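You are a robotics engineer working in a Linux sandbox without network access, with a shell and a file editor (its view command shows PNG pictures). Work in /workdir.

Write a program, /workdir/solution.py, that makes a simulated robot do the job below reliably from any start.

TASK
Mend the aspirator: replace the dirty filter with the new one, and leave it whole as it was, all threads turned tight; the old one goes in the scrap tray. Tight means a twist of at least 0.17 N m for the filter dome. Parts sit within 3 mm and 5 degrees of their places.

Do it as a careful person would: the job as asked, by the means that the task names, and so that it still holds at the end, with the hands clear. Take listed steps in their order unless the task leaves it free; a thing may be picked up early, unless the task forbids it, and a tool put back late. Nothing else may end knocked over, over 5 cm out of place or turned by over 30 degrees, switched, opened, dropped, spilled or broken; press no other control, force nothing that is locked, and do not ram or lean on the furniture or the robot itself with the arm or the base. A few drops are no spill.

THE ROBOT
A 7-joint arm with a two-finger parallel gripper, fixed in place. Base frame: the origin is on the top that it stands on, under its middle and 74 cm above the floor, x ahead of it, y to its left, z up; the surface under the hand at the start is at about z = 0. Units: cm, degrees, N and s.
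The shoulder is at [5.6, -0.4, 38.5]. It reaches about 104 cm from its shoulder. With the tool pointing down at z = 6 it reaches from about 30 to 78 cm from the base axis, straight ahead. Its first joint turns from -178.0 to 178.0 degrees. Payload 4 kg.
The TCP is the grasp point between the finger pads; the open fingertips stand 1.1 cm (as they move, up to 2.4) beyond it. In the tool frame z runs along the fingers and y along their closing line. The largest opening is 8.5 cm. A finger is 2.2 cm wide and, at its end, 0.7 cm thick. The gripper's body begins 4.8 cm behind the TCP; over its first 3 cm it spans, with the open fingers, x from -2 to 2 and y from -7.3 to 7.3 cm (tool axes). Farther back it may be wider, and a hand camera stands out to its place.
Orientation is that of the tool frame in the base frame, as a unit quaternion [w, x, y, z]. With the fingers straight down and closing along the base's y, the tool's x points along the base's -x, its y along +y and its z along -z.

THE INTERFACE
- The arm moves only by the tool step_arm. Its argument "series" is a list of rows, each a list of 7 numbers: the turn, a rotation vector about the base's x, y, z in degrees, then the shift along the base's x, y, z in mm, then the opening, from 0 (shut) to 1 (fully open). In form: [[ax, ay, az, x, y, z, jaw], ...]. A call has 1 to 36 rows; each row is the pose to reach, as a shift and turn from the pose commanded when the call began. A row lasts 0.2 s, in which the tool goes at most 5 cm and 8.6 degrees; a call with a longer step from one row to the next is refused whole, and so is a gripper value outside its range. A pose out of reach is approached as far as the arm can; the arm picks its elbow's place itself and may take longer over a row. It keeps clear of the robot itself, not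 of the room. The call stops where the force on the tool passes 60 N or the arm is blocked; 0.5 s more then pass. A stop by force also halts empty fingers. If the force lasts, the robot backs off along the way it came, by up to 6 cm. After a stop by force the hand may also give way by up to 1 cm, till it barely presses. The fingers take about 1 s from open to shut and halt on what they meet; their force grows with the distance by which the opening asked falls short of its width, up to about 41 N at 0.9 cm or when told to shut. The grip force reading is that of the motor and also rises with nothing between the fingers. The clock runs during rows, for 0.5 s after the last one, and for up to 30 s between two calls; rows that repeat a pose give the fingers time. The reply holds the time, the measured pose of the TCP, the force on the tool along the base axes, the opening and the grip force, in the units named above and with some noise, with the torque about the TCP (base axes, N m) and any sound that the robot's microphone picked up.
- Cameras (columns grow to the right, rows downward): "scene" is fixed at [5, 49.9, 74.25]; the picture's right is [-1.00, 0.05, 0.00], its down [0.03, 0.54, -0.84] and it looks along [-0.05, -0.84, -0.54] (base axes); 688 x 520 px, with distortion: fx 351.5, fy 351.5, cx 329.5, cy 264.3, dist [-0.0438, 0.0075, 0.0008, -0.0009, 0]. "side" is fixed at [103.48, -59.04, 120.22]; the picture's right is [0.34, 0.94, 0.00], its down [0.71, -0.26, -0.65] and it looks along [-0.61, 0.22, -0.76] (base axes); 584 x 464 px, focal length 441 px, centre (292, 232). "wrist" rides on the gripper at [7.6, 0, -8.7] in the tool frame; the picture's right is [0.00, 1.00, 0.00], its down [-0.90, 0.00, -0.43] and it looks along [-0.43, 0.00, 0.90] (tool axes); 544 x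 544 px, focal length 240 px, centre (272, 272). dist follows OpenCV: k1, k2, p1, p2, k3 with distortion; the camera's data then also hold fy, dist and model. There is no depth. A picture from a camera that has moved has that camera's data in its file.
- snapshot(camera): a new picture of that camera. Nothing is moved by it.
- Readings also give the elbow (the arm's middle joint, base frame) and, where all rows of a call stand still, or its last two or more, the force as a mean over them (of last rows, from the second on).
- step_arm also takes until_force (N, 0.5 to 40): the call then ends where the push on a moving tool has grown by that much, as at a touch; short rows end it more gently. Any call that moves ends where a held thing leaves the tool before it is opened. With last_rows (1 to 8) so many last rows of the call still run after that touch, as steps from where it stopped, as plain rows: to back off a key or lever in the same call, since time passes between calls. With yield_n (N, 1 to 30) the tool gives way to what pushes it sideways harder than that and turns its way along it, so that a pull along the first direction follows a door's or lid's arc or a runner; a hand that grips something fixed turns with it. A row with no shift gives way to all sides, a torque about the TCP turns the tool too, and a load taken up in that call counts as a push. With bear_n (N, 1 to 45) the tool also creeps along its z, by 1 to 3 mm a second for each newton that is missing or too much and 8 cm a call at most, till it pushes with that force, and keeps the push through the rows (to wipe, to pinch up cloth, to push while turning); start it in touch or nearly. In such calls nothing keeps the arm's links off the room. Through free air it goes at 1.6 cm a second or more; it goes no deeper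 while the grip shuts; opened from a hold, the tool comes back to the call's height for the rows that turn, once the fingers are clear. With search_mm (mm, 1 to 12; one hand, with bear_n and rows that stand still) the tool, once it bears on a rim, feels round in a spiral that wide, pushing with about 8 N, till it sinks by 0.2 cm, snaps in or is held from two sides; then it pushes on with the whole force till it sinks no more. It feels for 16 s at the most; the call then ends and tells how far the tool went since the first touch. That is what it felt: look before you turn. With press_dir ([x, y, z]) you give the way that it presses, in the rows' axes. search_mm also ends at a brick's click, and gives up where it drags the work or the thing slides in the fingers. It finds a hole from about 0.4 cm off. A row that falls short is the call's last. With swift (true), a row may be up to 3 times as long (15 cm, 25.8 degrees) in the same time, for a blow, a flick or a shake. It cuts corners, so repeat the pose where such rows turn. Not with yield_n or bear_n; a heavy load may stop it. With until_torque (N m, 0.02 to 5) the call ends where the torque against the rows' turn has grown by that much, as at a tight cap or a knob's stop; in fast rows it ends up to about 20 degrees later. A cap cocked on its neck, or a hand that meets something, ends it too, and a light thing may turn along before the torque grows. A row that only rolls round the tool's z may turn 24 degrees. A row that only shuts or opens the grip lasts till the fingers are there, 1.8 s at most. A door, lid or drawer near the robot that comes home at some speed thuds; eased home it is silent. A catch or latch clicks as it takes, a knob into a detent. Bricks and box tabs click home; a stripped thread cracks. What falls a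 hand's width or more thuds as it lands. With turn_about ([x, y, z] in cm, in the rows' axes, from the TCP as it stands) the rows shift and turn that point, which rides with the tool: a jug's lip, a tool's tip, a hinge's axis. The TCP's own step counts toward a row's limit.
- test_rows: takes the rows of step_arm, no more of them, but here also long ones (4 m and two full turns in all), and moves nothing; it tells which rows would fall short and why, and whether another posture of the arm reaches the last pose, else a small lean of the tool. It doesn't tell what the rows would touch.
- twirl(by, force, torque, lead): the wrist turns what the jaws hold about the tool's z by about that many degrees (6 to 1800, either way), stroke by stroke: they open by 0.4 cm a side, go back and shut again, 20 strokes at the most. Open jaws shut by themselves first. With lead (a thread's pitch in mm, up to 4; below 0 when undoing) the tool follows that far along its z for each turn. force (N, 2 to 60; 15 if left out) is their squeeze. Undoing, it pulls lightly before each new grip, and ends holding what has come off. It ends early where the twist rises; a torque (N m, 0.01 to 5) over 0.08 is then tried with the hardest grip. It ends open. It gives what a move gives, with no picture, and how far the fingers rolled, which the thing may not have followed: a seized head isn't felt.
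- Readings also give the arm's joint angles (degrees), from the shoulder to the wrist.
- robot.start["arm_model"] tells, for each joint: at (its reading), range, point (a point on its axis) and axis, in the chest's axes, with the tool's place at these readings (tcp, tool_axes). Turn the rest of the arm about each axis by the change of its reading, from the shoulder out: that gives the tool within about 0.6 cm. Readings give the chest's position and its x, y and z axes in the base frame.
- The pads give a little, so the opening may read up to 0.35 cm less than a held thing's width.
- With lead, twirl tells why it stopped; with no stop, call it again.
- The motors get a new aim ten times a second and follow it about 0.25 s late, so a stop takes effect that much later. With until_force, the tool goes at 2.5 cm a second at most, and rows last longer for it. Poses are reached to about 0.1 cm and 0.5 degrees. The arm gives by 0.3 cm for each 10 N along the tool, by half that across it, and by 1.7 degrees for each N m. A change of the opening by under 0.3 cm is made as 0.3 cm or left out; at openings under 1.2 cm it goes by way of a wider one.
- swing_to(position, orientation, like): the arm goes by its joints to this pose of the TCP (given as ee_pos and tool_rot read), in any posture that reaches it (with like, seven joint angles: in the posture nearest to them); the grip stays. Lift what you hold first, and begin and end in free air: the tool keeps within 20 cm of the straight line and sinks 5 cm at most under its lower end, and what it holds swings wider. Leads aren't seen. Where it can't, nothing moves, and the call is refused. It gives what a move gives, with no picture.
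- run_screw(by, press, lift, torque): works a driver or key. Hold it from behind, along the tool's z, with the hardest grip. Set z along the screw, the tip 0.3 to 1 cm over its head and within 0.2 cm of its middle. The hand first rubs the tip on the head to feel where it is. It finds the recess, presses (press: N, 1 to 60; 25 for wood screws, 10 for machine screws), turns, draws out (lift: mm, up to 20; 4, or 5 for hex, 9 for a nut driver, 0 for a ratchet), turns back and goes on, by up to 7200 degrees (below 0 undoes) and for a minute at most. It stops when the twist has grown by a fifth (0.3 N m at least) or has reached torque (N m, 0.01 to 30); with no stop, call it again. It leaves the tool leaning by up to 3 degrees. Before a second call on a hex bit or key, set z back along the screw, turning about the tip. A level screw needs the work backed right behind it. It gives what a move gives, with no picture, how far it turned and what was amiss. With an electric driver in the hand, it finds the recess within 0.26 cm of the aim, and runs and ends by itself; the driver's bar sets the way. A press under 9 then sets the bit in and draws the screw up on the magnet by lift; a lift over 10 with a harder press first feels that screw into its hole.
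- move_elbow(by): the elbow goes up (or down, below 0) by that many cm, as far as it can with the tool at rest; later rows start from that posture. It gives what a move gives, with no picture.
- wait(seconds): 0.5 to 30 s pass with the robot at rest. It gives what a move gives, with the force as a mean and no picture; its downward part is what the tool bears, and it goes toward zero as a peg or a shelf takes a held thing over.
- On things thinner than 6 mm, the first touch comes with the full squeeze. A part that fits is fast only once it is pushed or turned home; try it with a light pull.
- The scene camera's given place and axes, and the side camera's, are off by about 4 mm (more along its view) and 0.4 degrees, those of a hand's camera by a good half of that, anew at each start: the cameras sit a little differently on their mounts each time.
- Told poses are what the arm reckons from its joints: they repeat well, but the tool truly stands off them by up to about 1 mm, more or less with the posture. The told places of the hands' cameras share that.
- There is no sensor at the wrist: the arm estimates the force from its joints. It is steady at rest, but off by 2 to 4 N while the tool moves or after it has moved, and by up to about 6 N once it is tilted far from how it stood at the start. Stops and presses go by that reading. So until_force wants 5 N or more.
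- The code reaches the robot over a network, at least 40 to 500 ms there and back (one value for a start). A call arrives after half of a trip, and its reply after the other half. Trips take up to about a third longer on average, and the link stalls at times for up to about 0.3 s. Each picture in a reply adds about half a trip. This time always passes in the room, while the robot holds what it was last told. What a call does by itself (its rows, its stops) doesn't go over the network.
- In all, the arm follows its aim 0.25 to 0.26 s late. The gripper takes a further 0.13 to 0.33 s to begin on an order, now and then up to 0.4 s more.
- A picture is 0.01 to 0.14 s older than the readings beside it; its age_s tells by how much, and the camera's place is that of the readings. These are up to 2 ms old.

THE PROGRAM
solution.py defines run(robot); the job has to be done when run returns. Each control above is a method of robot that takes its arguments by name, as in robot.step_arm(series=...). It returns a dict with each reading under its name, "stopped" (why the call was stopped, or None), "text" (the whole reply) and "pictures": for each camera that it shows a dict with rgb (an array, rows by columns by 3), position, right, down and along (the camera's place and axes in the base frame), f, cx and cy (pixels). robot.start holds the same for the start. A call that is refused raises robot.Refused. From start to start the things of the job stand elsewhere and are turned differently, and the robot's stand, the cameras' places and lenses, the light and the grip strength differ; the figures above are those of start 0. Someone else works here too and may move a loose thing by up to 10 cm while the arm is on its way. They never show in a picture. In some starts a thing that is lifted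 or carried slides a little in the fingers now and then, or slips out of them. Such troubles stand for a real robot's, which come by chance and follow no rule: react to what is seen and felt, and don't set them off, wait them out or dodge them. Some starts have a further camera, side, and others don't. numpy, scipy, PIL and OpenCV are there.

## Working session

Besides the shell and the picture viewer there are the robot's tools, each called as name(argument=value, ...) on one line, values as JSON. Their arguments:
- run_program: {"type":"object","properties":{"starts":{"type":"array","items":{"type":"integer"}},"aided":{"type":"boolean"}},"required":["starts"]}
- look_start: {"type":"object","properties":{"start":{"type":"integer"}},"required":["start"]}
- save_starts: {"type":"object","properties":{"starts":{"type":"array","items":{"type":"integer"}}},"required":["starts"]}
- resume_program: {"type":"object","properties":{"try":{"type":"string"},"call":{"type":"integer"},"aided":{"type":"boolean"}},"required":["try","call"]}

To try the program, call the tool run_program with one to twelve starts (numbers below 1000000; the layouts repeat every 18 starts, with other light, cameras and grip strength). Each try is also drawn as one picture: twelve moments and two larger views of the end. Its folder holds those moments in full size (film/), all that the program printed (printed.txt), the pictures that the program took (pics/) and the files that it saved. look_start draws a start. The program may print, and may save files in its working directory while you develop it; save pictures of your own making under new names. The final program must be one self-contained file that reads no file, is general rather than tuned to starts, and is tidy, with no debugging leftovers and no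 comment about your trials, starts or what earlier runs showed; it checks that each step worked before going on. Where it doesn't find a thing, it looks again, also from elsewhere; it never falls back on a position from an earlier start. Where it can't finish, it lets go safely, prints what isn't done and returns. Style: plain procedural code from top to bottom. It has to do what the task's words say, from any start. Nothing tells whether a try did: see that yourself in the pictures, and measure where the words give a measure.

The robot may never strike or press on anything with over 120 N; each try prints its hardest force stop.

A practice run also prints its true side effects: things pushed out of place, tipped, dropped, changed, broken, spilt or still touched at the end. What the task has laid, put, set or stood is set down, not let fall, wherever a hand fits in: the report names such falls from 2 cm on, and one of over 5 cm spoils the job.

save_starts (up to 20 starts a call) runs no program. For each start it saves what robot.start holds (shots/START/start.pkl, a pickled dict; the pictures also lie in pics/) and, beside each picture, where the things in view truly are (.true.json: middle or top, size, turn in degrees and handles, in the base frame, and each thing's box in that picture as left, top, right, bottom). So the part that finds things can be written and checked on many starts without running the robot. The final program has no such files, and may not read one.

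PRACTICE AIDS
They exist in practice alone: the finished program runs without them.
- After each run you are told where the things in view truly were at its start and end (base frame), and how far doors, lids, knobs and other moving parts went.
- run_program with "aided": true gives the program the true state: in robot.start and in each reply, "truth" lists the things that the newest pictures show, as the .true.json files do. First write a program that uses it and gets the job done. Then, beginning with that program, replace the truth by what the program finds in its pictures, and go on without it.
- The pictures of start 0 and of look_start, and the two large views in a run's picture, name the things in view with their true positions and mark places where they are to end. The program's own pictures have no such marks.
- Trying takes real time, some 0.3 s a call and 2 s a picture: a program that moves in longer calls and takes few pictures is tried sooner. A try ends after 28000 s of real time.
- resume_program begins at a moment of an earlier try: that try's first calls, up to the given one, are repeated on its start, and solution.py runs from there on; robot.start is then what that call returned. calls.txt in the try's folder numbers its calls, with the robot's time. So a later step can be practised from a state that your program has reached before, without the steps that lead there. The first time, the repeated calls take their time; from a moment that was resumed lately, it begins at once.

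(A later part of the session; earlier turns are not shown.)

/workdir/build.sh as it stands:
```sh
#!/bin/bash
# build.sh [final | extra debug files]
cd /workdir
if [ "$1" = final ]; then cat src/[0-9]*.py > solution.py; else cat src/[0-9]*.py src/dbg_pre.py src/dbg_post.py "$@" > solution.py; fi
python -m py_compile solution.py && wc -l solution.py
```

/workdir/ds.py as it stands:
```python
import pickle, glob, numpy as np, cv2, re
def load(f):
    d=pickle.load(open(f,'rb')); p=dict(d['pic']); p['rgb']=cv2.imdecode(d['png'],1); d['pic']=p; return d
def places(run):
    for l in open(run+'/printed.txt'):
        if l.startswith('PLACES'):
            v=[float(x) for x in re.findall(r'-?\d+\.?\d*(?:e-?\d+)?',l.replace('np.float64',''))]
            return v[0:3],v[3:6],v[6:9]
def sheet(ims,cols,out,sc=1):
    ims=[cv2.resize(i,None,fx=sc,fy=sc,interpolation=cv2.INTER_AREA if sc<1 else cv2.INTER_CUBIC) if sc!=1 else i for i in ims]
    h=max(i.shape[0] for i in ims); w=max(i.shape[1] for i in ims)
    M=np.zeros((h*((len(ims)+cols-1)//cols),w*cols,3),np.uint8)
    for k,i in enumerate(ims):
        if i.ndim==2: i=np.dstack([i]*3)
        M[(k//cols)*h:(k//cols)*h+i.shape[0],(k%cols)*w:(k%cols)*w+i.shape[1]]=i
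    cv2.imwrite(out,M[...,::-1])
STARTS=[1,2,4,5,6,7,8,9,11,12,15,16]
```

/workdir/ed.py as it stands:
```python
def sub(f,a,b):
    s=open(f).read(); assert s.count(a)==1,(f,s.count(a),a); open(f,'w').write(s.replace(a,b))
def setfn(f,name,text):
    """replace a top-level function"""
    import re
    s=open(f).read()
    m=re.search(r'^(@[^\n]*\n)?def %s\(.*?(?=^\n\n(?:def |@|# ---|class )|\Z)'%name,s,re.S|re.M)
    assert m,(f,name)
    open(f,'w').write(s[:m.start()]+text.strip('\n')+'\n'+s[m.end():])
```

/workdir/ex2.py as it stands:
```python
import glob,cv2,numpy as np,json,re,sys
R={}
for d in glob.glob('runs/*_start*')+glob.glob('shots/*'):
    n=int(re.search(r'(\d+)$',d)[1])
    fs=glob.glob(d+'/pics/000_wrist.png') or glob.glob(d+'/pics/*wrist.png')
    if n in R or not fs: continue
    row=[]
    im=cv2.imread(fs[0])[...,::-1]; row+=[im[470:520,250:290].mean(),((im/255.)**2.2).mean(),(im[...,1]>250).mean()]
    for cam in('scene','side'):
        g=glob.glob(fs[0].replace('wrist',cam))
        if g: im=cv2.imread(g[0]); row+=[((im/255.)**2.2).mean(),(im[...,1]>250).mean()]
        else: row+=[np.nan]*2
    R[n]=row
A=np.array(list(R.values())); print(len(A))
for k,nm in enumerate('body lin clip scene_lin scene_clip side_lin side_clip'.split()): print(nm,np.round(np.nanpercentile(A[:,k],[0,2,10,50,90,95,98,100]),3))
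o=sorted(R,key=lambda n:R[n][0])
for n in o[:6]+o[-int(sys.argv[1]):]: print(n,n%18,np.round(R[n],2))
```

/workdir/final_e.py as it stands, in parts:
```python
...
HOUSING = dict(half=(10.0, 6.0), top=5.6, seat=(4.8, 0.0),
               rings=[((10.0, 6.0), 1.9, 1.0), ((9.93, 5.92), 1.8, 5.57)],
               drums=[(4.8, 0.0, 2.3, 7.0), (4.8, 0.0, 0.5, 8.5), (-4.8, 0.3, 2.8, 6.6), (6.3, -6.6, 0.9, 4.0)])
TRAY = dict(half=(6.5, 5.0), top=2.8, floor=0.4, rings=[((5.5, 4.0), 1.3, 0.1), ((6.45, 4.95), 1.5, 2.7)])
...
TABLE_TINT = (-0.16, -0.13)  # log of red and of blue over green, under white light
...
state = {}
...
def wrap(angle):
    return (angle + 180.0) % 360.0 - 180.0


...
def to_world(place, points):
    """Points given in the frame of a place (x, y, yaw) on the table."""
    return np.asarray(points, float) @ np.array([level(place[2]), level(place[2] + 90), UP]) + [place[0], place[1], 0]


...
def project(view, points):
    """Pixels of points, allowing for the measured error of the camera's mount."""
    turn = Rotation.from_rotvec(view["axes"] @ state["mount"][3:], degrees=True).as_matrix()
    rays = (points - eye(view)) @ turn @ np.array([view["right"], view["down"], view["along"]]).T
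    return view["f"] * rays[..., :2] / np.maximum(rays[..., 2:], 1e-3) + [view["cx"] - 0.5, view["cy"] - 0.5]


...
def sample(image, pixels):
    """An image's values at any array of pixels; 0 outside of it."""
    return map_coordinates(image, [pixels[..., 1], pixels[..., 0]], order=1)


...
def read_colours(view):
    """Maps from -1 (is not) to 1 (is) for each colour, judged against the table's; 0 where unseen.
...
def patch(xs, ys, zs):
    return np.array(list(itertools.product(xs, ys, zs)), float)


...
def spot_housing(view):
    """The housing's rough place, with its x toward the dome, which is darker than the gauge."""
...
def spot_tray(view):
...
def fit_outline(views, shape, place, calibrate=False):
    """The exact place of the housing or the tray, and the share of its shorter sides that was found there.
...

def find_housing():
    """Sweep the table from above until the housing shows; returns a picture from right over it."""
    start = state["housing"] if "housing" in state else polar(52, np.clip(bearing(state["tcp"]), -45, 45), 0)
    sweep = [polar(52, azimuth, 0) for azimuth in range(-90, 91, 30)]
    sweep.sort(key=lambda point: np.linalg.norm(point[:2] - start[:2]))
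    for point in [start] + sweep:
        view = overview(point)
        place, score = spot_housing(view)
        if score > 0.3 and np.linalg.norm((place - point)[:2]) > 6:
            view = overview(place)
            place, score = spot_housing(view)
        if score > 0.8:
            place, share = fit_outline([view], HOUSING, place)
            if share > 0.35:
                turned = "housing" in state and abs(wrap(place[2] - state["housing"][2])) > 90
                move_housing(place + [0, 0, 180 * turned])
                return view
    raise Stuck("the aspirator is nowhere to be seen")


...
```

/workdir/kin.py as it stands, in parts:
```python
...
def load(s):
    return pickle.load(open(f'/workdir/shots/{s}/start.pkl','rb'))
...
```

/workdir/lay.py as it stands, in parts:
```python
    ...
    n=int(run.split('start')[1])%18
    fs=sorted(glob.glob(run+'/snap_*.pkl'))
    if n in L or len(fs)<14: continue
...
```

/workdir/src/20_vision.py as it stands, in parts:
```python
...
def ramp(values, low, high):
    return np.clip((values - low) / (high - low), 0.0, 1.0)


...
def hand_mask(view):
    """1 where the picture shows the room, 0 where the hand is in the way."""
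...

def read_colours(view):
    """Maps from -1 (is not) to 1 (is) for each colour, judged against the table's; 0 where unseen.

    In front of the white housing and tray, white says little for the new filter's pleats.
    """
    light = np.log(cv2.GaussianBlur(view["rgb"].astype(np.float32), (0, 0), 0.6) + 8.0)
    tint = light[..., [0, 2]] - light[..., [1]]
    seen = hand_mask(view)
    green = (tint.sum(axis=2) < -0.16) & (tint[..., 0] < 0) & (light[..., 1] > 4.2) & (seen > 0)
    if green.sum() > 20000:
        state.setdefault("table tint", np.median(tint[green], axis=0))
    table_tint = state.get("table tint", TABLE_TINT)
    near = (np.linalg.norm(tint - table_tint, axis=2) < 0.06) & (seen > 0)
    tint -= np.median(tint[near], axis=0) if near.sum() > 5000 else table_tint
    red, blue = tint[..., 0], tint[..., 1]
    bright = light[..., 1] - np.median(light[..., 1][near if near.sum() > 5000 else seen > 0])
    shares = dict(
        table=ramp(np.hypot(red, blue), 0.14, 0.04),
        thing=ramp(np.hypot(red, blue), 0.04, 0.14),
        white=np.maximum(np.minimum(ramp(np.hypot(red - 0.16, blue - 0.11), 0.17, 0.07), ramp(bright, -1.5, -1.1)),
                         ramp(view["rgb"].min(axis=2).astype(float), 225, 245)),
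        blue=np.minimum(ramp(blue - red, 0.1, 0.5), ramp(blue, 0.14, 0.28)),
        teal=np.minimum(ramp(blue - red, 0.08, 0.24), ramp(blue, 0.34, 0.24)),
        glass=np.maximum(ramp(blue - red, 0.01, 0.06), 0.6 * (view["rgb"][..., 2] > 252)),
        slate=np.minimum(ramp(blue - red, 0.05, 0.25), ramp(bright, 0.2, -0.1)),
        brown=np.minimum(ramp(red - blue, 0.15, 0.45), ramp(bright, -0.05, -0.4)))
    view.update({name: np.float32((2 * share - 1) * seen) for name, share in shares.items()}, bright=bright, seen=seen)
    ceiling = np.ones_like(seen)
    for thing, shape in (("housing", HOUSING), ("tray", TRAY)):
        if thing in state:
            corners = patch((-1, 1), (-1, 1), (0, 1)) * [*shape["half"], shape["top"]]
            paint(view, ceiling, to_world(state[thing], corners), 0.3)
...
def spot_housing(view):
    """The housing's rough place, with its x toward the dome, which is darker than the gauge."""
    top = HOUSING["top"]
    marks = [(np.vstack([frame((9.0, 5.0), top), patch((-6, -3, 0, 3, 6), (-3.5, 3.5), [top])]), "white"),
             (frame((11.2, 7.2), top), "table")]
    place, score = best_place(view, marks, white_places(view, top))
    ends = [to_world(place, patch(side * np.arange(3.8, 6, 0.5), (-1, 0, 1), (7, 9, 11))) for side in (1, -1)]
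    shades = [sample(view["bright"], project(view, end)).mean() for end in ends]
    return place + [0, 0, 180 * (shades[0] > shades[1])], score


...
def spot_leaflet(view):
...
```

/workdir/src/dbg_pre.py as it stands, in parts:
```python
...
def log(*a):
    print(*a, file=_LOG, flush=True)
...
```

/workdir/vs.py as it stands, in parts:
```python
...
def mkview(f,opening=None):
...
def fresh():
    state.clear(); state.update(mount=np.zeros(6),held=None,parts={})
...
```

save_starts(starts=[6000,6001,6002,6003,6004,6005,6006,6007,6008,6009,6010,6011,6012,6013,6014,6015,6016,6017,6018,6019])

```text
shots/6000: start.pkl, pics/000_scene.true.json, pics/000_wrist.true.json, pics/000_side.true.json
shots/6001: start.pkl, pics/000_scene.true.json, pics/000_wrist.true.json, pics/000_side.true.json
shots/6002: start.pkl, pics/000_scene.true.json, pics/000_wrist.true.json, pics/000_side.true.json
shots/6003: start.pkl, pics/000_scene.true.json, pics/000_wrist.true.json, pics/000_side.true.json
shots/6004: start.pkl, pics/000_scene.true.json, pics/000_wrist.true.json, pics/000_side.true.json
shots/6005: start.pkl, pics/000_scene.true.json, pics/000_wrist.true.json, pics/000_side.true.json
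shots/6006: start.pkl, pics/000_scene.true.json, pics/000_wrist.true.json, pics/000_side.true.json
shots/6007: start.pkl, pics/000_scene.true.json, pics/000_wrist.true.json, pics/000_side.true.json
shots/6008: start.pkl, pics/000_scene.true.json, pics/000_wrist.true.json, pics/000_side.true.json
shots/6009: start.pkl, pics/000_scene.true.json, pics/000_wrist.true.json, pics/000_side.true.json
shots/6010: start.pkl, pics/000_scene.true.json, pics/000_wrist.true.json, pics/000_side.true.json
shots/6011: start.pkl, pics/000_scene.true.json, pics/000_wrist.true.json, pics/000_side.true.json
shots/6012: start.pkl, pics/000_scene.true.json, pics/000_wrist.true.json, pics/000_side.true.json
shots/6013: start.pkl, pics/000_scene.true.json, pics/000_wrist.true.json, pics/000_side.true.json
shots/6014: start.pkl, pics/000_scene.true.json, pics/000_wrist.true.json, pics/000_side.true.json
shots/6015: start.pkl, pics/000_scene.true.json, pics/000_wrist.true.json, pics/000_side.true.json
shots/6016: start.pkl, pics/000_scene.true.json, pics/000_wrist.true.json, pics/000_side.true.json
shots/6017: start.pkl, pics/000_scene.true.json, pics/000_wrist.true.json, pics/000_side.true.json
shots/6018: start.pkl, pics/000_scene.true.json, pics/000_wrist.true.json, pics/000_side.true.json
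shots/6019: start.pkl, pics/000_scene.true.json, pics/000_wrist.true.json, pics/000_side.true.json
```

save_starts(starts=[6020,6021,6022,6023,6024,6025,6026,6027,6028,6029,6030,6031,6032,6033,6034,6035,6036,6037,6038,6039])

```text
shots/6020: start.pkl, pics/000_scene.true.json, pics/000_wrist.true.json, pics/000_side.true.json
shots/6021: start.pkl, pics/000_scene.true.json, pics/000_wrist.true.json, pics/000_side.true.json
shots/6022: start.pkl, pics/000_scene.true.json, pics/000_wrist.true.json, pics/000_side.true.json
shots/6023: start.pkl, pics/000_scene.true.json, pics/000_wrist.true.json, pics/000_side.true.json
shots/6024: start.pkl, pics/000_scene.true.json, pics/000_wrist.true.json, pics/000_side.true.json
shots/6025: start.pkl, pics/000_scene.true.json, pics/000_wrist.true.json, pics/000_side.true.json
shots/6026: start.pkl, pics/000_scene.true.json, pics/000_wrist.true.json, pics/000_side.true.json
shots/6027: start.pkl, pics/000_scene.true.json, pics/000_wrist.true.json, pics/000_side.true.json
shots/6028: start.pkl, pics/000_scene.true.json, pics/000_wrist.true.json, pics/000_side.true.json
shots/6029: start.pkl, pics/000_scene.true.json, pics/000_wrist.true.json, pics/000_side.true.json
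shots/6030: start.pkl, pics/000_scene.true.json, pics/000_wrist.true.json, pics/000_side.true.json
shots/6031: start.pkl, pics/000_scene.true.json, pics/000_wrist.true.json, pics/000_side.true.json
shots/6032: start.pkl, pics/000_scene.true.json, pics/000_wrist.true.json, pics/000_side.true.json
shots/6033: start.pkl, pics/000_scene.true.json, pics/000_wrist.true.json, pics/000_side.true.json
shots/6034: start.pkl, pics/000_scene.true.json, pics/000_wrist.true.json, pics/000_side.true.json
shots/6035: start.pkl, pics/000_scene.true.json, pics/000_wrist.true.json, pics/000_side.true.json
shots/6036: start.pkl, pics/000_scene.true.json, pics/000_wrist.true.json, pics/000_side.true.json
shots/6037: start.pkl, pics/000_scene.true.json, pics/000_wrist.true.json, pics/000_side.true.json
shots/6038: start.pkl, pics/000_scene.true.json, pics/000_wrist.true.json, pics/000_side.true.json
shots/6039: start.pkl, pics/000_scene.true.json, pics/000_wrist.true.json, pics/000_side.true.json
```

save_starts(starts=[6040,6041,6042,6043,6044,6045,6046,6047,6048,6049,6050,6051,6052,6053,6054,6055,6056,6057,6058,6059])

```text
shots/6040: start.pkl, pics/000_scene.true.json, pics/000_wrist.true.json, pics/000_side.true.json
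shots/6041: start.pkl, pics/000_scene.true.json, pics/000_wrist.true.json, pics/000_side.true.json
shots/6042: start.pkl, pics/000_scene.true.json, pics/000_wrist.true.json, pics/000_side.true.json
shots/6043: start.pkl, pics/000_scene.true.json, pics/000_wrist.true.json, pics/000_side.true.json
shots/6044: start.pkl, pics/000_scene.true.json, pics/000_wrist.true.json, pics/000_side.true.json
shots/6045: start.pkl, pics/000_scene.true.json, pics/000_wrist.true.json, pics/000_side.true.json
shots/6046: start.pkl, pics/000_scene.true.json, pics/000_wrist.true.json, pics/000_side.true.json
shots/6047: start.pkl, pics/000_scene.true.json, pics/000_wrist.true.json, pics/000_side.true.json
shots/6048: start.pkl, pics/000_scene.true.json, pics/000_wrist.true.json, pics/000_side.true.json
shots/6049: start.pkl, pics/000_scene.true.json, pics/000_wrist.true.json, pics/000_side.true.json
shots/6050: start.pkl, pics/000_scene.true.json, pics/000_wrist.true.json, pics/000_side.true.json
shots/6051: start.pkl, pics/000_scene.true.json, pics/000_wrist.true.json, pics/000_side.true.json
shots/6052: start.pkl, pics/000_scene.true.json, pics/000_wrist.true.json, pics/000_side.true.json
shots/6053: start.pkl, pics/000_scene.true.json, pics/000_wrist.true.json, pics/000_side.true.json
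shots/6054: start.pkl, pics/000_scene.true.json, pics/000_wrist.true.json, pics/000_side.true.json
shots/6055: start.pkl, pics/000_scene.true.json, pics/000_wrist.true.json, pics/000_side.true.json
shots/6056: start.pkl, pics/000_scene.true.json, pics/000_wrist.true.json, pics/000_side.true.json
shots/6057: start.pkl, pics/000_scene.true.json, pics/000_wrist.true.json, pics/000_side.true.json
shots/6058: start.pkl, pics/000_scene.true.json, pics/000_wrist.true.json, pics/000_side.true.json
shots/6059: start.pkl, pics/000_scene.true.json, pics/000_wrist.true.json, pics/000_side.true.json
```

save_starts(starts=[6060,6061,6062,6063,6064,6065,6066,6067,6068,6069,6070,6071,6072,6073,6074,6075,6076,6077,6078,6079])

```text
shots/6060: start.pkl, pics/000_scene.true.json, pics/000_wrist.true.json, pics/000_side.true.json
shots/6061: start.pkl, pics/000_scene.true.json, pics/000_wrist.true.json, pics/000_side.true.json
shots/6062: start.pkl, pics/000_scene.true.json, pics/000_wrist.true.json, pics/000_side.true.json
shots/6063: start.pkl, pics/000_scene.true.json, pics/000_wrist.true.json, pics/000_side.true.json
shots/6064: start.pkl, pics/000_scene.true.json, pics/000_wrist.true.json, pics/000_side.true.json
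shots/6065: start.pkl, pics/000_scene.true.json, pics/000_wrist.true.json, pics/000_side.true.json
shots/6066: start.pkl, pics/000_scene.true.json, pics/000_wrist.true.json, pics/000_side.true.json
shots/6067: start.pkl, pics/000_scene.true.json, pics/000_wrist.true.json, pics/000_side.true.json
shots/6068: start.pkl, pics/000_scene.true.json, pics/000_wrist.true.json, pics/000_side.true.json
shots/6069: start.pkl, pics/000_scene.true.json, pics/000_wrist.true.json, pics/000_side.true.json
shots/6070: start.pkl, pics/000_scene.true.json, pics/000_wrist.true.json, pics/000_side.true.json
shots/6071: start.pkl, pics/000_scene.true.json, pics/000_wrist.true.json, pics/000_side.true.json
shots/6072: start.pkl, pics/000_scene.true.json, pics/000_wrist.true.json, pics/000_side.true.json
shots/6073: start.pkl, pics/000_scene.true.json, pics/000_wrist.true.json, pics/000_side.true.json
shots/6074: start.pkl, pics/000_scene.true.json, pics/000_wrist.true.json, pics/000_side.true.json
shots/6075: start.pkl, pics/000_scene.true.json, pics/000_wrist.true.json, pics/000_side.true.json
shots/6076: start.pkl, pics/000_scene.true.json, pics/000_wrist.true.json, pics/000_side.true.json
shots/6077: start.pkl, pics/000_scene.true.json, pics/000_wrist.true.json, pics/000_side.true.json
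shots/6078: start.pkl, pics/000_scene.true.json, pics/000_wrist.true.json, pics/000_side.true.json
shots/6079: start.pkl, pics/000_scene.true.json, pics/000_wrist.true.json, pics/000_side.true.json
```

save_starts(starts=[6080,6081,6082,6083,6084,6085,6086,6087,6088,6089,6090,6091,6092,6093,6094,6095,6096,6097,6098,6099])

```text
shots/6080: start.pkl, pics/000_scene.true.json, pics/000_wrist.true.json, pics/000_side.true.json
shots/6081: start.pkl, pics/000_scene.true.json, pics/000_wrist.true.json, pics/000_side.true.json
shots/6082: start.pkl, pics/000_scene.true.json, pics/000_wrist.true.json, pics/000_side.true.json
shots/6083: start.pkl, pics/000_scene.true.json, pics/000_wrist.true.json, pics/000_side.true.json
shots/6084: start.pkl, pics/000_scene.true.json, pics/000_wrist.true.json, pics/000_side.true.json
shots/6085: start.pkl, pics/000_scene.true.json, pics/000_wrist.true.json, pics/000_side.true.json
shots/6086: start.pkl, pics/000_scene.true.json, pics/000_wrist.true.json, pics/000_side.true.json
shots/6087: start.pkl, pics/000_scene.true.json, pics/000_wrist.true.json, pics/000_side.true.json
shots/6088: start.pkl, pics/000_scene.true.json, pics/000_wrist.true.json, pics/000_side.true.json
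shots/6089: start.pkl, pics/000_scene.true.json, pics/000_wrist.true.json, pics/000_side.true.json
shots/6090: start.pkl, pics/000_scene.true.json, pics/000_wrist.true.json, pics/000_side.true.json
shots/6091: start.pkl, pics/000_scene.true.json, pics/000_wrist.true.json, pics/000_side.true.json
shots/6092: start.pkl, pics/000_scene.true.json, pics/000_wrist.true.json, pics/000_side.true.json
shots/6093: start.pkl, pics/000_scene.true.json, pics/000_wrist.true.json, pics/000_side.true.json
shots/6094: start.pkl, pics/000_scene.true.json, pics/000_wrist.true.json, pics/000_side.true.json
shots/6095: start.pkl, pics/000_scene.true.json, pics/000_wrist.true.json, pics/000_side.true.json
shots/6096: start.pkl, pics/000_scene.true.json, pics/000_wrist.true.json, pics/000_side.true.json
shots/6097: start.pkl, pics/000_scene.true.json, pics/000_wrist.true.json, pics/000_side.true.json
shots/6098: start.pkl, pics/000_scene.true.json, pics/000_wrist.true.json, pics/000_side.true.json
shots/6099: start.pkl, pics/000_scene.true.json, pics/000_wrist.true.json, pics/000_side.true.json
```

save_starts(starts=[6100,6101,6102,6103,6104,6105,6106,6107,6108,6109,6110,6111,6112,6113,6114,6115,6116,6117,6118,6119])

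```text
shots/6100: start.pkl, pics/000_scene.true.json, pics/000_wrist.true.json, pics/000_side.true.json
shots/6101: start.pkl, pics/000_scene.true.json, pics/000_wrist.true.json, pics/000_side.true.json
shots/6102: start.pkl, pics/000_scene.true.json, pics/000_wrist.true.json, pics/000_side.true.json
shots/6103: start.pkl, pics/000_scene.true.json, pics/000_wrist.true.json, pics/000_side.true.json
shots/6104: start.pkl, pics/000_scene.true.json, pics/000_wrist.true.json, pics/000_side.true.json
shots/6105: start.pkl, pics/000_scene.true.json, pics/000_wrist.true.json, pics/000_side.true.json
shots/6106: start.pkl, pics/000_scene.true.json, pics/000_wrist.true.json, pics/000_side.true.json
shots/6107: start.pkl, pics/000_scene.true.json, pics/000_wrist.true.json, pics/000_side.true.json
shots/6108: start.pkl, pics/000_scene.true.json, pics/000_wrist.true.json, pics/000_side.true.json
shots/6109: start.pkl, pics/000_scene.true.json, pics/000_wrist.true.json, pics/000_side.true.json
shots/6110: start.pkl, pics/000_scene.true.json, pics/000_wrist.true.json, pics/000_side.true.json
start 6111: the simulator could not run this start; take another
shots/6112: start.pkl, pics/000_scene.true.json, pics/000_wrist.true.json, pics/000_side.true.json
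shots/6113: start.pkl, pics/000_scene.true.json, pics/000_wrist.true.json, pics/000_side.true.json
shots/6114: start.pkl, pics/000_scene.true.json, pics/000_wrist.true.json, pics/000_side.true.json
shots/6115: start.pkl, pics/000_scene.true.json, pics/000_wrist.true.json, pics/000_side.true.json
shots/6116: start.pkl, pics/000_scene.true.json, pics/000_wrist.true.json, pics/000_side.true.json
shots/6117: start.pkl, pics/000_scene.true.json, pics/000_wrist.true.json, pics/000_side.true.json
shots/6118: start.pkl, pics/000_scene.true.json, pics/000_wrist.true.json, pics/000_side.true.json
shots/6119: start.pkl, pics/000_scene.true.json, pics/000_wrist.true.json, pics/000_side.true.json
```

save_starts(starts=[6120,6121,6122,6123,6124,6125,6126,6127,6128,6129,6130,6131,6132,6133,6134,6135,6136,6137,6138,6139])

```text
shots/6120: start.pkl, pics/000_scene.true.json, pics/000_wrist.true.json, pics/000_side.true.json
shots/6121: start.pkl, pics/000_scene.true.json, pics/000_wrist.true.json, pics/000_side.true.json
shots/6122: start.pkl, pics/000_scene.true.json, pics/000_wrist.true.json, pics/000_side.true.json
shots/6123: start.pkl, pics/000_scene.true.json, pics/000_wrist.true.json, pics/000_side.true.json
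shots/6124: start.pkl, pics/000_scene.true.json, pics/000_wrist.true.json, pics/000_side.true.json
shots/6125: start.pkl, pics/000_scene.true.json, pics/000_wrist.true.json, pics/000_side.true.json
shots/6126: start.pkl, pics/000_scene.true.json, pics/000_wrist.true.json, pics/000_side.true.json
shots/6127: start.pkl, pics/000_scene.true.json, pics/000_wrist.true.json, pics/000_side.true.json
shots/6128: start.pkl, pics/000_scene.true.json, pics/000_wrist.true.json, pics/000_side.true.json
shots/6129: start.pkl, pics/000_scene.true.json, pics/000_wrist.true.json, pics/000_side.true.json
shots/6130: start.pkl, pics/000_scene.true.json, pics/000_wrist.true.json, pics/000_side.true.json
shots/6131: start.pkl, pics/000_scene.true.json, pics/000_wrist.true.json, pics/000_side.true.json
shots/6132: start.pkl, pics/000_scene.true.json, pics/000_wrist.true.json, pics/000_side.true.json
shots/6133: start.pkl, pics/000_scene.true.json, pics/000_wrist.true.json, pics/000_side.true.json
shots/6134: start.pkl, pics/000_scene.true.json, pics/000_wrist.true.json, pics/000_side.true.json
shots/6135: start.pkl, pics/000_scene.true.json, pics/000_wrist.true.json, pics/000_side.true.json
shots/6136: start.pkl, pics/000_scene.true.json, pics/000_wrist.true.json, pics/000_side.true.json
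shots/6137: start.pkl, pics/000_scene.true.json, pics/000_wrist.true.json, pics/000_side.true.json
shots/6138: start.pkl, pics/000_scene.true.json, pics/000_wrist.true.json, pics/000_side.true.json
shots/6139: start.pkl, pics/000_scene.true.json, pics/000_wrist.true.json, pics/000_side.true.json
```

```bash
cd /workdir; sed -i 's/^R={}/np.set_printoptions(suppress=True); R={}/' ex2.py; python ex2.py 14
```

```text
245
body [ 3.563  5.096  6.745 10.463 15.758 16.645 18.226 26.63 ]
lin [0.115 0.15  0.183 0.25  0.333 0.359 0.384 0.542]
clip [0.    0.    0.    0.003 0.061 0.077 0.099 0.301]
scene_lin [0.174 0.196 0.216 0.271 0.335 0.366 0.386 0.44 ]
scene_clip [0.    0.    0.    0.002 0.044 0.063 0.088 0.128]
side_lin [0.155 0.171 0.2   0.249 0.317 0.342 0.356 0.635]
side_clip [0.    0.    0.    0.008 0.062 0.075 0.086 0.399]
5029 7 [3.56 0.15 0.   0.25 0.04 0.22 0.  ]
6036 6 [3.65 0.22 0.   0.23 0.   0.23 0.02]
6127 7 [4.27 0.23 0.   0.17 0.   0.19 0.  ]
6030 0 [4.77 0.21 0.   0.21 0.   0.28 0.07]
146 2 [4.88 0.17 0.   0.22 0.   0.25 0.01]
115 7 [5.13 0.18 0.   0.18 0.   0.18 0.  ]
152 8 [16.64  0.38  0.06  0.27  0.    0.31  0.05]
6070 4 [16.65  0.39  0.06  0.23  0.    0.19  0.  ]
5032 10 [16.72  0.29  0.03  0.44  0.13  0.31  0.01]
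6086 2 [16.93  0.26  0.    0.23  0.    0.23  0.  ]
6080 14 [16.97  0.3   0.02  0.22  0.    0.3   0.05]
5013 9 [17.2   0.36  0.06  0.26  0.    0.26  0.  ]
5003 17 [17.62  0.37  0.07  0.37  0.03  0.33  0.06]
5019 15 [17.73  0.3   0.04  0.3   0.    0.29  0.05]
6118 16 [18.17  0.38  0.07  0.28  0.    0.31  0.01]
6042 12 [18.62  0.31  0.02  0.24  0.    0.27  0.  ]
6098 14 [19.15  0.42  0.14  0.33  0.08  0.16  0.  ]
118 10 [19.36  0.33  0.05  0.33  0.    0.27  0.  ]
6114 12 [21.35  0.35  0.04  0.42  0.05  0.31  0.03]
154 10 [26.63  0.54  0.3   0.24  0.    0.24  0.02]
```

```bash
cd /workdir; cmp solution.py final_e.py && echo "solution = final_e"; cat > t40.py <<'E'
from vs import *
import json
def picview(f,opening=8.5,gain=1):
    d=json.load(open(f[:-3]+'json')); v={k:np.asarray(x) for k,x in d.items()}
    v['rgb']=np.uint8(np.clip(cv2.imread(f)[...,::-1]*float(gain),0,255))
    R=Rotation.from_matrix(np.array([v['right'],v['down'],v['along']]).T@CAM).as_matrix(); tcp=v['position']-R@[7.64,-0.06,-8.56]
    return read_colours(dict(v,tcp=tcp,axes=R,opening=opening))
if __name__=='__main__':
    fresh(); ims=[]
    for f in sorted(glob.glob('runs/039_start154/pics/*_wrist.png'))[1:]:
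        v=picview(f); h=spot_housing(v); state['housing']=np.array([32.9,48.6,100.]); t=spot_tray(v)
        ft=fit_outline([v],TRAY,np.array([28.3,70.9,66.]))
        px=project(v,np.array([[40,66,0],[22,70,0],[45,45,0.]])).astype(int).clip(0,543)
        print(f[-13:-10],np.round(state['table tint'],2),np.round(h[0]),round(h[1],2),np.round(t[0]),round(t[1],2),round(ft[1],2),[v['rgb'][y,x].tolist() for x,y in px])
E
python t40.py
```

```text
solution = final_e
004 [-0.07 -0.16] [33. 48. 94.] 0.77 [29. 71. 66.] 0.75 0.0 [[243, 255, 226], [129, 128, 122], [243, 255, 224]]
006 [-0.07 -0.16] [ 32.  50. 271.] 0.81 [28. 71. 64.] 0.9 0.24 [[254, 253, 249], [144, 143, 133], [253, 253, 241]]
009 [-0.07 -0.16] [32. 49. 87.] 0.62 [28. 71. 65.] 0.88 0.31 [[255, 255, 254], [210, 226, 198], [253, 254, 247]]
011 [-0.07 -0.16] [33. 48. 95.] 0.91 [28. 71. 68.] 0.86 0.03 [[244, 255, 226], [187, 188, 189], [244, 255, 225]]
014 [-0.07 -0.16] [33. 50. 93.] 0.83 [29. 71. 66.] 0.85 0.04 [[255, 255, 238], [255, 255, 255], [248, 254, 227]]
016 [-0.07 -0.16] [32. 50. 93.] 0.49 [26. 70.  0.] 0.6 0.1 [[255, 255, 255], [165, 164, 153], [254, 254, 254]]
019 [-0.07 -0.16] [32. 48. 94.] 0.85 [28. 71. 66.] 0.9 0.28 [[255, 255, 235], [254, 255, 243], [252, 255, 232]]
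021 [-0.07 -0.16] [33. 48. 96.] 0.81 [28. 71. 67.] 0.84 0.02 [[255, 255, 239], [206, 207, 209], [255, 255, 237]]
024 [-0.07 -0.16] [33. 50. 96.] 0.75 [28. 71. 66.] 0.87 0.01 [[247, 255, 227], [255, 255, 255], [239, 255, 218]]
026 [-0.07 -0.16] [31. 50. 93.] 0.82 [28. 71. 66.] 0.78 0.0 [[247, 254, 228], [127, 124, 116], [245, 255, 226]]
029 [-0.07 -0.16] [32. 48. 92.] 0.76 [28. 70. 66.] 0.81 0.06 [[255, 255, 250], [255, 255, 255], [255, 255, 251]]
031 [-0.07 -0.16] [ 32.  70. 338.] 0.55 [28. 71. 67.] 0.97 0.26 [[254, 255, 235], [178, 198, 162], [250, 255, 230]]
034 [-0.07 -0.16] [33. 49. 90.] 0.73 [28. 71. 66.] 0.86 0.07 [[255, 255, 248], [168, 166, 156], [255, 255, 241]]
036 [-0.07 -0.16] [  4.  42. 335.] 0.49 [28. 70. 66.] 0.82 0.01 [[255, 255, 247], [175, 197, 160], [255, 255, 247]]
```

```bash
cd /workdir; cat > t41.py <<'E'
from t40 import *
for run,ks,H in (('039_start154',(1,2,4,10),(32.9,48.6,100.)),('039_start152',(1,2),None),('037_start136',(1,2),None)):
    fresh()
    for k in ks:
        f=sorted(glob.glob('runs/%s/pics/*_wrist.png'%run))[k]; v=picview(f)
        rgb=cv2.GaussianBlur(v['rgb'].astype(np.float32),(0,0),.6); L=np.log(rgb+8); t=L[...,[0,2]]-L[...,[1]]
        m=(v['seen']>0)&(t[...,0]<0.004)&(t[...,1]<-.02)&(t.sum(2)<-.04)
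        mn=rgb.min(2); out=[]
        for lo,hi in((100,150),(150,180),(180,200),(200,215),(215,225),(225,235),(235,245),(245,252)):
            q=m&(mn>=lo)&(mn<hi)
            if q.sum()>300: out.append('%d:%dk G%d(%.2f,%.2f)'%(lo,q.sum()/1000,np.median(rgb[q][:,1]),*np.median(t[q],0)))
        print(run[-3:],k,'med least',np.median(mn[v['seen']>0]).round(),' '.join(out))
E
python t41.py
```

```text
154 1 med least 209.0 100:2k G169(-0.13,-0.23) 150:3k G208(-0.12,-0.21) 180:10k G241(-0.12,-0.22) 200:31k G254(-0.09,-0.19) 215:46k G254(-0.06,-0.14) 225:6k G254(-0.04,-0.11) 235:0k G254(-0.00,-0.05)
154 2 med least 241.0 100:0k G171(-0.12,-0.19) 150:1k G208(-0.11,-0.20) 180:3k G238(-0.11,-0.20) 200:6k G254(-0.09,-0.18) 215:7k G254(-0.05,-0.14) 225:14k G254(-0.00,-0.09) 235:37k G254(-0.00,-0.05)
154 4 med least 211.0 100:3k G166(-0.13,-0.24) 150:6k G208(-0.12,-0.21) 180:11k G237(-0.12,-0.21) 200:38k G254(-0.10,-0.19) 215:36k G254(-0.06,-0.14) 225:5k G254(-0.04,-0.11) 235:1k G254(-0.00,-0.05)
154 10 med least 221.0 100:0k G167(-0.11,-0.20) 150:2k G209(-0.11,-0.20) 180:7k G237(-0.12,-0.21) 200:15k G254(-0.10,-0.18) 215:52k G254(-0.05,-0.13) 225:23k G254(-0.03,-0.11) 235:1k G253(-0.01,-0.05)
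152 1 med least 164.0 100:5k G173(-0.19,-0.08) 150:110k G204(-0.19,-0.10) 180:2k G221(-0.19,-0.09) 200:0k G221(-0.06,-0.02)
152 2 med least 163.0 100:19k G170(-0.20,-0.09) 150:133k G199(-0.20,-0.09)
136 1 med least 142.0 100:55k G177(-0.11,-0.21) 150:42k G188(-0.11,-0.20) 180:0k G208(-0.02,-0.08) 200:0k G228(-0.01,-0.09) 215:0k G238(-0.01,-0.07) 225:0k G247(-0.00,-0.06)
136 2 med least 148.0 100:57k G178(-0.11,-0.21) 150:45k G190(-0.11,-0.21) 180:0k G207(-0.02,-0.08) 200:0k G226(-0.01,-0.08) 215:0k G234(-0.01,-0.06) 235:2k G254(-0.00,-0.05)
```

```bash
cd /workdir; cp -r src src_e; python - <<'E'
from ed import *
f='src/20_vision.py'
sub(f,'''def read_colours(view):
''','''def against_table(rgb, seen):
    """Each pixel's red, blue and brightness as logs against the table's, and whether it is glare on the table.

    Where the camera's green is at its limit, the table's tint may have faded by any amount.
    """
    light = np.log(cv2.GaussianBlur(rgb, (0, 0), 0.6) + 8.0)
    tint, clipped = light[..., [0, 2]] - light[..., [1]], ramp(rgb[..., 1], 244, 252)
    green = (tint.sum(axis=2) < -0.16) & (tint[..., 0] < 0) & (light[..., 1] > 4.2) & seen
    if green.sum() > 20000 and (green & (clipped == 0)).sum() > 2000:
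        state.setdefault("table tint", np.median(tint[green & (clipped == 0)], axis=0))
    table_tint = state.get("table tint", TABLE_TINT)
    near = (np.linalg.norm(tint - table_tint, axis=2) < 0.06) & (clipped == 0) & seen
    if near.sum() > 5000:
        table_tint = np.median(tint[near], axis=0)
    least = rgb.min(axis=2)
    ceiling = min(1.3 * np.median(least[seen]), 254)
    glare = clipped * ramp(least, ceiling, ceiling - 8)
    tint -= table_tint + glare[..., None] * (np.clip(tint, table_tint, 0) - table_tint)
    table = near | (glare > 0.5) & seen
    return *tint.transpose(2, 0, 1), light[..., 1] - np.median(light[..., 1][table if table.sum() > 5000 else seen]), glare


def read_colours(view):
''')
s=open(f).read()
a=s.index('    light = np.log(cv2.GaussianBlur(view["rgb"]'); b=s.index('    shares = dict(')
s=s[:a]+'''    rgb, seen = view["rgb"].astype(np.float32), hand_mask(view)
    red, blue, bright, glare = against_table(rgb, seen > 0)
'''+s[b:]
open(f,'w').write(s)
sub(f,'ramp(view["rgb"].min(axis=2).astype(float), 225, 245)),','ramp(rgb.min(axis=2), 225, 245) * (1 - glare)),')
sub(f,'0.6 * (view["rgb"][..., 2] > 252)','0.6 * (rgb[..., 2] > 252)')
sub(f,'''    return *tint.transpose(2, 0, 1), light[..., 1] - np.median(light[..., 1][table if table.sum() > 5000 else seen]), glare
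''','''    bright = light[..., 1] - np.median(light[..., 1][table if table.sum() > 5000 else seen])
    return tint[..., 0], tint[..., 1], bright, glare
''')
s=open('t40.py').read()
s=s.replace(",[v['rgb'][y,x].tolist() for x,y in px])",",np.round(ft[0],1),round(fit_outline([v],HOUSING,h[0])[1],2),np.round(spot_leaflet(v)[0]),round(spot_leaflet(v)[1],2)); ims.append(np.uint8(127+127*np.dstack([v['white'],v['table'],v['blue']])))\n    sheet(ims[:6],3,'tmp.png',.7)")
open('t40.py','w').write(s)
E
python t40.py
```

```text
004 [-0.12 -0.21] [32. 49. 93.] 1.0 [28. 71. 66.] 0.89 0.61 [28.5 71.  67.2] 0.8 [ 7. 66. 88.] 0.65
006 [-0.12 -0.21] [32. 49. 91.] 0.99 [28. 71. 66.] 0.99 1.01 [28.3 70.9 64.9] 0.93 [ 7. 58. 88.] 0.9
009 [-0.12 -0.21] [32. 49. 95.] 0.99 [28. 71. 66.] 1.0 0.95 [28.1 70.9 66.3] 0.87 [ 7. 58. 89.] 0.92
011 [-0.12 -0.21] [32. 49. 90.] 0.99 [28. 71. 72.] 0.91 0.52 [28.4 71.  66.4] 0.47 [ 7. 58. 89.] 0.81
014 [-0.12 -0.21] [32. 49. 94.] 0.97 [28. 71. 66.] 0.99 1.02 [28.2 71.  66. ] 0.82 [ 7. 58. 89.] 0.89
016 [-0.12 -0.21] [ 32.  49. 272.] 0.8 [28. 71. 65.] 0.92 0.85 [28.2 71.  65.9] 0.83 [ 7. 58. 90.] 0.67
019 [-0.12 -0.21] [32. 49. 95.] 0.99 [28. 71. 66.] 0.99 0.89 [28.1 70.9 65.2] 0.81 [ 7. 58. 89.] 0.91
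021 [-0.12 -0.21] [32. 49. 95.] 0.99 [28. 71. 68.] 0.93 0.48 [28.4 71.  68.5] 0.36 [ 7. 58. 89.] 0.86
024 [-0.12 -0.21] [32. 49. 94.] 0.94 [28. 71. 67.] 0.99 1.02 [28.2 70.9 66.6] 0.81 [ 7. 58. 89.] 0.86
026 [-0.12 -0.21] [32. 49. 90.] 0.99 [28. 71. 63.] 0.99 0.96 [28.3 71.  67. ] 0.77 [ 7. 58. 89.] 0.88
029 [-0.12 -0.21] [32. 49. 93.] 1.0 [28. 71. 66.] 0.88 0.08 [28.3 70.9 66.5] 0.87 [ 7. 58. 89.] 0.89
031 [-0.12 -0.21] [31. 50. 95.] 0.87 [28. 71. 67.] 1.0 1.07 [28.  70.9 66.1] 0.53 [ 7. 58. 89.] 0.89
034 [-0.12 -0.21] [33. 50. 92.] 0.98 [28. 71. 67.] 0.98 0.98 [28.3 71.  66.7] 0.91 [ 7. 58. 89.] 0.89
036 [-0.12 -0.21] [32. 49. 94.] 0.95 [28. 70. 65.] 0.96 0.57 [28.1 70.9 64.3] 0.5 [ 7. 58. 89.] 0.9
```

View /workdir/tmp.png

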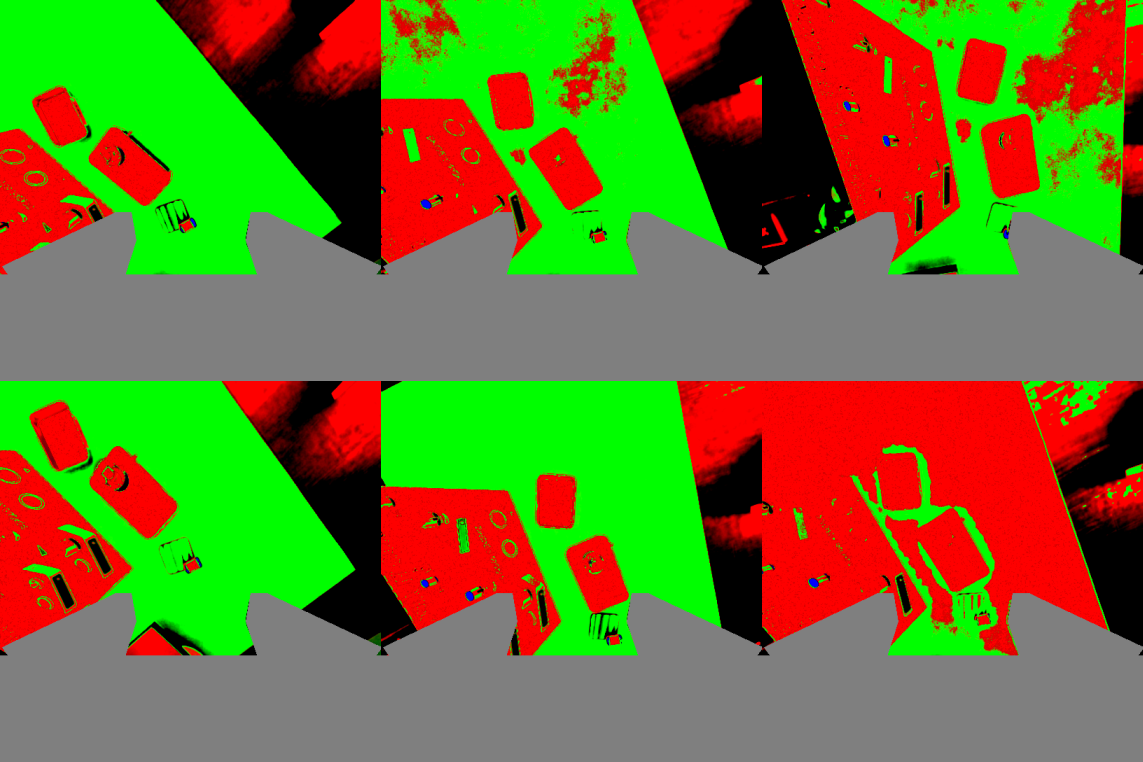

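```bash
cd /workdir; cat > t42.py <<'E'
from t40 import *
import pickle
old={}; exec(open('final_e.py').read(),old)
def diff(v,place):
    ends = [to_world(place, patch(side * np.arange(3.8, 6, 0.5), (-1, 0, 1), (7, 9, 11))) for side in (1, -1)]
    s=[sample(v["bright"], project(v, e)).mean() for e in ends]; return s[1]-s[0]
fresh()
print('154',[round(float(diff(picview(f),np.array([32.9,48.6,93.]))),3) for f in sorted(glob.glob('runs/039_start154/pics/*_wrist.png'))[1:]])
D=[];M=[]
for run in sorted(glob.glob('runs/02[4-9]*')+glob.glob('runs/03*')):
    fs=sorted(glob.glob(run+'/snap_*.pkl'))
    if len(fs)<8: continue
    fresh(); old['state'].clear(); old['state']['mount']=np.zeros(6)
    H=load(fs[7])['state'].get('housing')
    for k,f in enumerate(fs[:26]):
        v=mkview(f); o=old['read_colours']({q:v[q] for q in('rgb','position','right','down','along','f','cx','cy','tcp','axes','opening')})
        M.append([(np.abs(v[c]-o[c])>.5).mean() for c in('table','white','blue','teal','glass','slate','brown')])
        if 'find_housing' in v['d']['who'] and k<4 and H is not None and np.linalg.norm(v['tcp'][:2]-H[:2])<22: D.append(diff(v,H))
print(len(M),np.round(np.percentile(M,[50,99,100],axis=0),4)); print(len(D),np.round(np.percentile(D,[0,2,10,50,100]),3))
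E
python t42.py
```

```text
154 [0.199, 0.001, 0.005, 0.151, 0.01, 0.001, 0.011, 0.123, 0.02, 0.012, 0.032, 0.078, 0.071, 0.306]
781 [[0.     0.     0.     0.     0.     0.     0.    ]
 [0.0031 0.0023 0.     0.     0.0002 0.     0.    ]
 [0.0761 0.0597 0.     0.0002 0.0017 0.0003 0.    ]]
47 [-1.066  0.05   0.18   0.285  0.548]
```

```bash
cd /workdir; python - <<'E'
from ed import *
sub('src/20_vision.py','ceiling = min(1.3 * np.median(least[seen]), 254)','ceiling = min(1.3 * np.median(least[green]), 254) if green.any() else 0')
s=open('t42.py').read()
s=s.replace('''    ends = [to_world(place, patch(side * np.arange(3.8, 6, 0.5), (-1, 0, 1), (7, 9, 11))) for side in (1, -1)]
    s=[sample(v["bright"], project(v, e)).mean() for e in ends]; return s[1]-s[0]''','''    out=[]
    lo=np.log(v['rgb'].min(2)+8.)
    for im,xs,ys,zs in ((v['bright'],np.arange(3.8,6,.5),(-1,0,1),(7,9,11)),(lo,np.arange(3.8,6,.5),(-1,0,1),(7,9,11)),(lo,np.arange(2.8,7,.5),np.arange(-2,2.1,.5),(7,9,11)),(v['bright'],np.arange(2.8,7,.5),np.arange(-2,2.1,.5),(7,9,11))):
        ends = [to_world(place, patch(side * xs, ys, zs)) for side in (1, -1)]
        s=[sample(im, project(v, e)).mean() for e in ends]; out.append(s[1]-s[0])
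    return out''')
s=s.replace("print('154',[round(float(diff(picview(f),np.array([32.9,48.6,93.]))),3) for f in sorted(glob.glob('runs/039_start154/pics/*_wrist.png'))[1:]])","""np.set_printoptions(suppress=True,linewidth=150)
def up(p,H): return p+[0,0,180*(abs(wrap(p[2]-H[2]))>90)]
print(np.round([diff(v,up(spot_housing(v)[0],[0,0,93])) for v in map(picview,sorted(glob.glob('runs/039_start154/pics/*_wrist.png'))[1:])],3).T)""")
s=s.replace("D.append(diff(v,H))","p,sc=spot_housing(v); D+=[diff(v,up(p,H))]*bool(sc>.8)").replace("np.percentile(D,[0,2,10,50,100])","np.percentile(D,[0,2,10,50,100],axis=0).T")
s=s.replace("        if 'find_housing'","        if max(M[-1])>.01: print(f,np.round(M[-1],3))\n        if 'find_housing'")
open('t42.py','w').write(s)
E
python t42.py
```

```text
[[ 0.107  0.     0.076  0.154  0.028 -0.     0.096  0.118  0.05   0.005  0.055  0.156  0.049  0.427]
 [ 0.135  0.005  0.11   0.195  0.048  0.001  0.137  0.157  0.079  0.019  0.076  0.236  0.064  0.573]
 [ 0.115  0.004  0.054  0.151  0.026  0.002  0.073  0.107  0.038  0.02   0.055  0.046  0.042  0.459]
 [ 0.087  0.001  0.034  0.11   0.013  0.001  0.046  0.079  0.021  0.007  0.036  0.009  0.029  0.325]]
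runs/028_start5003/snap_001.pkl [0.016 0.015 0.    0.    0.    0.    0.   ]
runs/028_start5003/snap_016.pkl [0.011 0.009 0.    0.    0.    0.    0.   ]
781 [[0.     0.     0.     0.     0.     0.     0.    ]
 [0.0026 0.0019 0.     0.     0.0002 0.     0.    ]
 [0.0161 0.0149 0.     0.0002 0.0011 0.0003 0.    ]]
47 [[-0.49   0.085  0.155  0.257  0.577]
 [-0.609  0.081  0.235  0.359  0.691]
 [-0.435  0.081  0.195  0.293  0.538]
 [-0.384  0.075  0.129  0.214  0.423]]
```

```bash
cd /workdir; cat > t43.py <<'E'
exec(open('t42.py').read().split('fresh()')[0])
ims=[]
for run in sorted(glob.glob('runs/02[4-9]*')+glob.glob('runs/03*')):
    fs=sorted(glob.glob(run+'/snap_*.pkl'))
    if len(fs)<8: continue
    fresh(); H=load(fs[7])['state'].get('housing')
    for k,f in enumerate(fs[:4]):
        v=mkview(f)
        if 'find_housing' in v['d']['who'] and H is not None and np.linalg.norm(v['tcp'][:2]-H[:2])<22:
            p,sc=spot_housing(v); d=diff(v,p+[0,0,180*(abs(wrap(p[2]-H[2]))>90)])
            if sc>.8 and d[1]<.2: print(f,np.round(p),round(sc,2),np.round(H),np.round(d,2),'off',np.round(np.linalg.norm(v['tcp'][:2]-p[:2]),1)); ims.append(v['rgb'])
sheet(ims[:3],3,'tmp.png',.7)
E
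python t43.py
```

```text
runs/028_start5018/snap_002.pkl [35. 49. 96.] 1.0 [35. 48. 97.] [0.14 0.14 0.13 0.12] off 2.0
runs/035_start15/snap_001.pkl [ 24.  46. 247.] 0.81 [23. 45. 66.] [-0.49 -0.61 -0.44 -0.38] off 20.5
```

View /workdir/tmp.png

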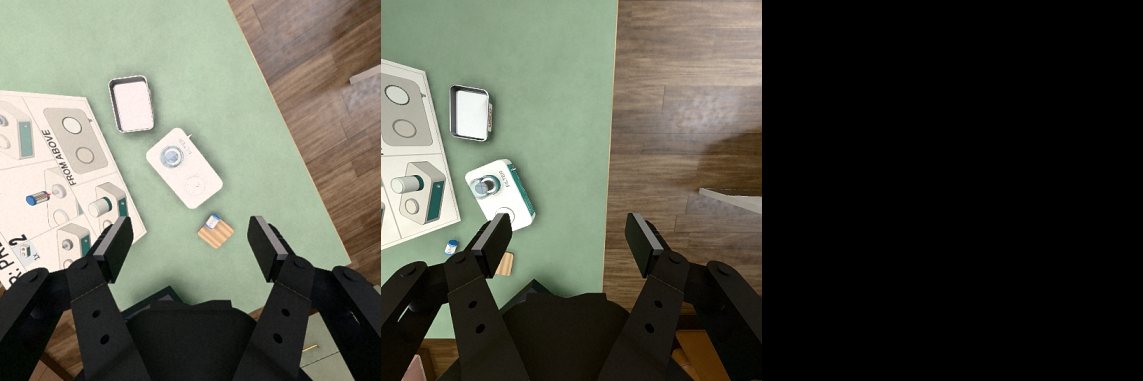

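```bash
cd /workdir; python - <<'E'
from ed import *
sub('src/20_vision.py','''    shades = [sample(view["bright"], project(view, end)).mean() for end in ends]
''','''    shades = [sample(np.log(view["rgb"].min(axis=2) + 8.0), project(view, end)).mean() for end in ends]
''')
E
./build.sh
```

```text
1379 solution.py
```

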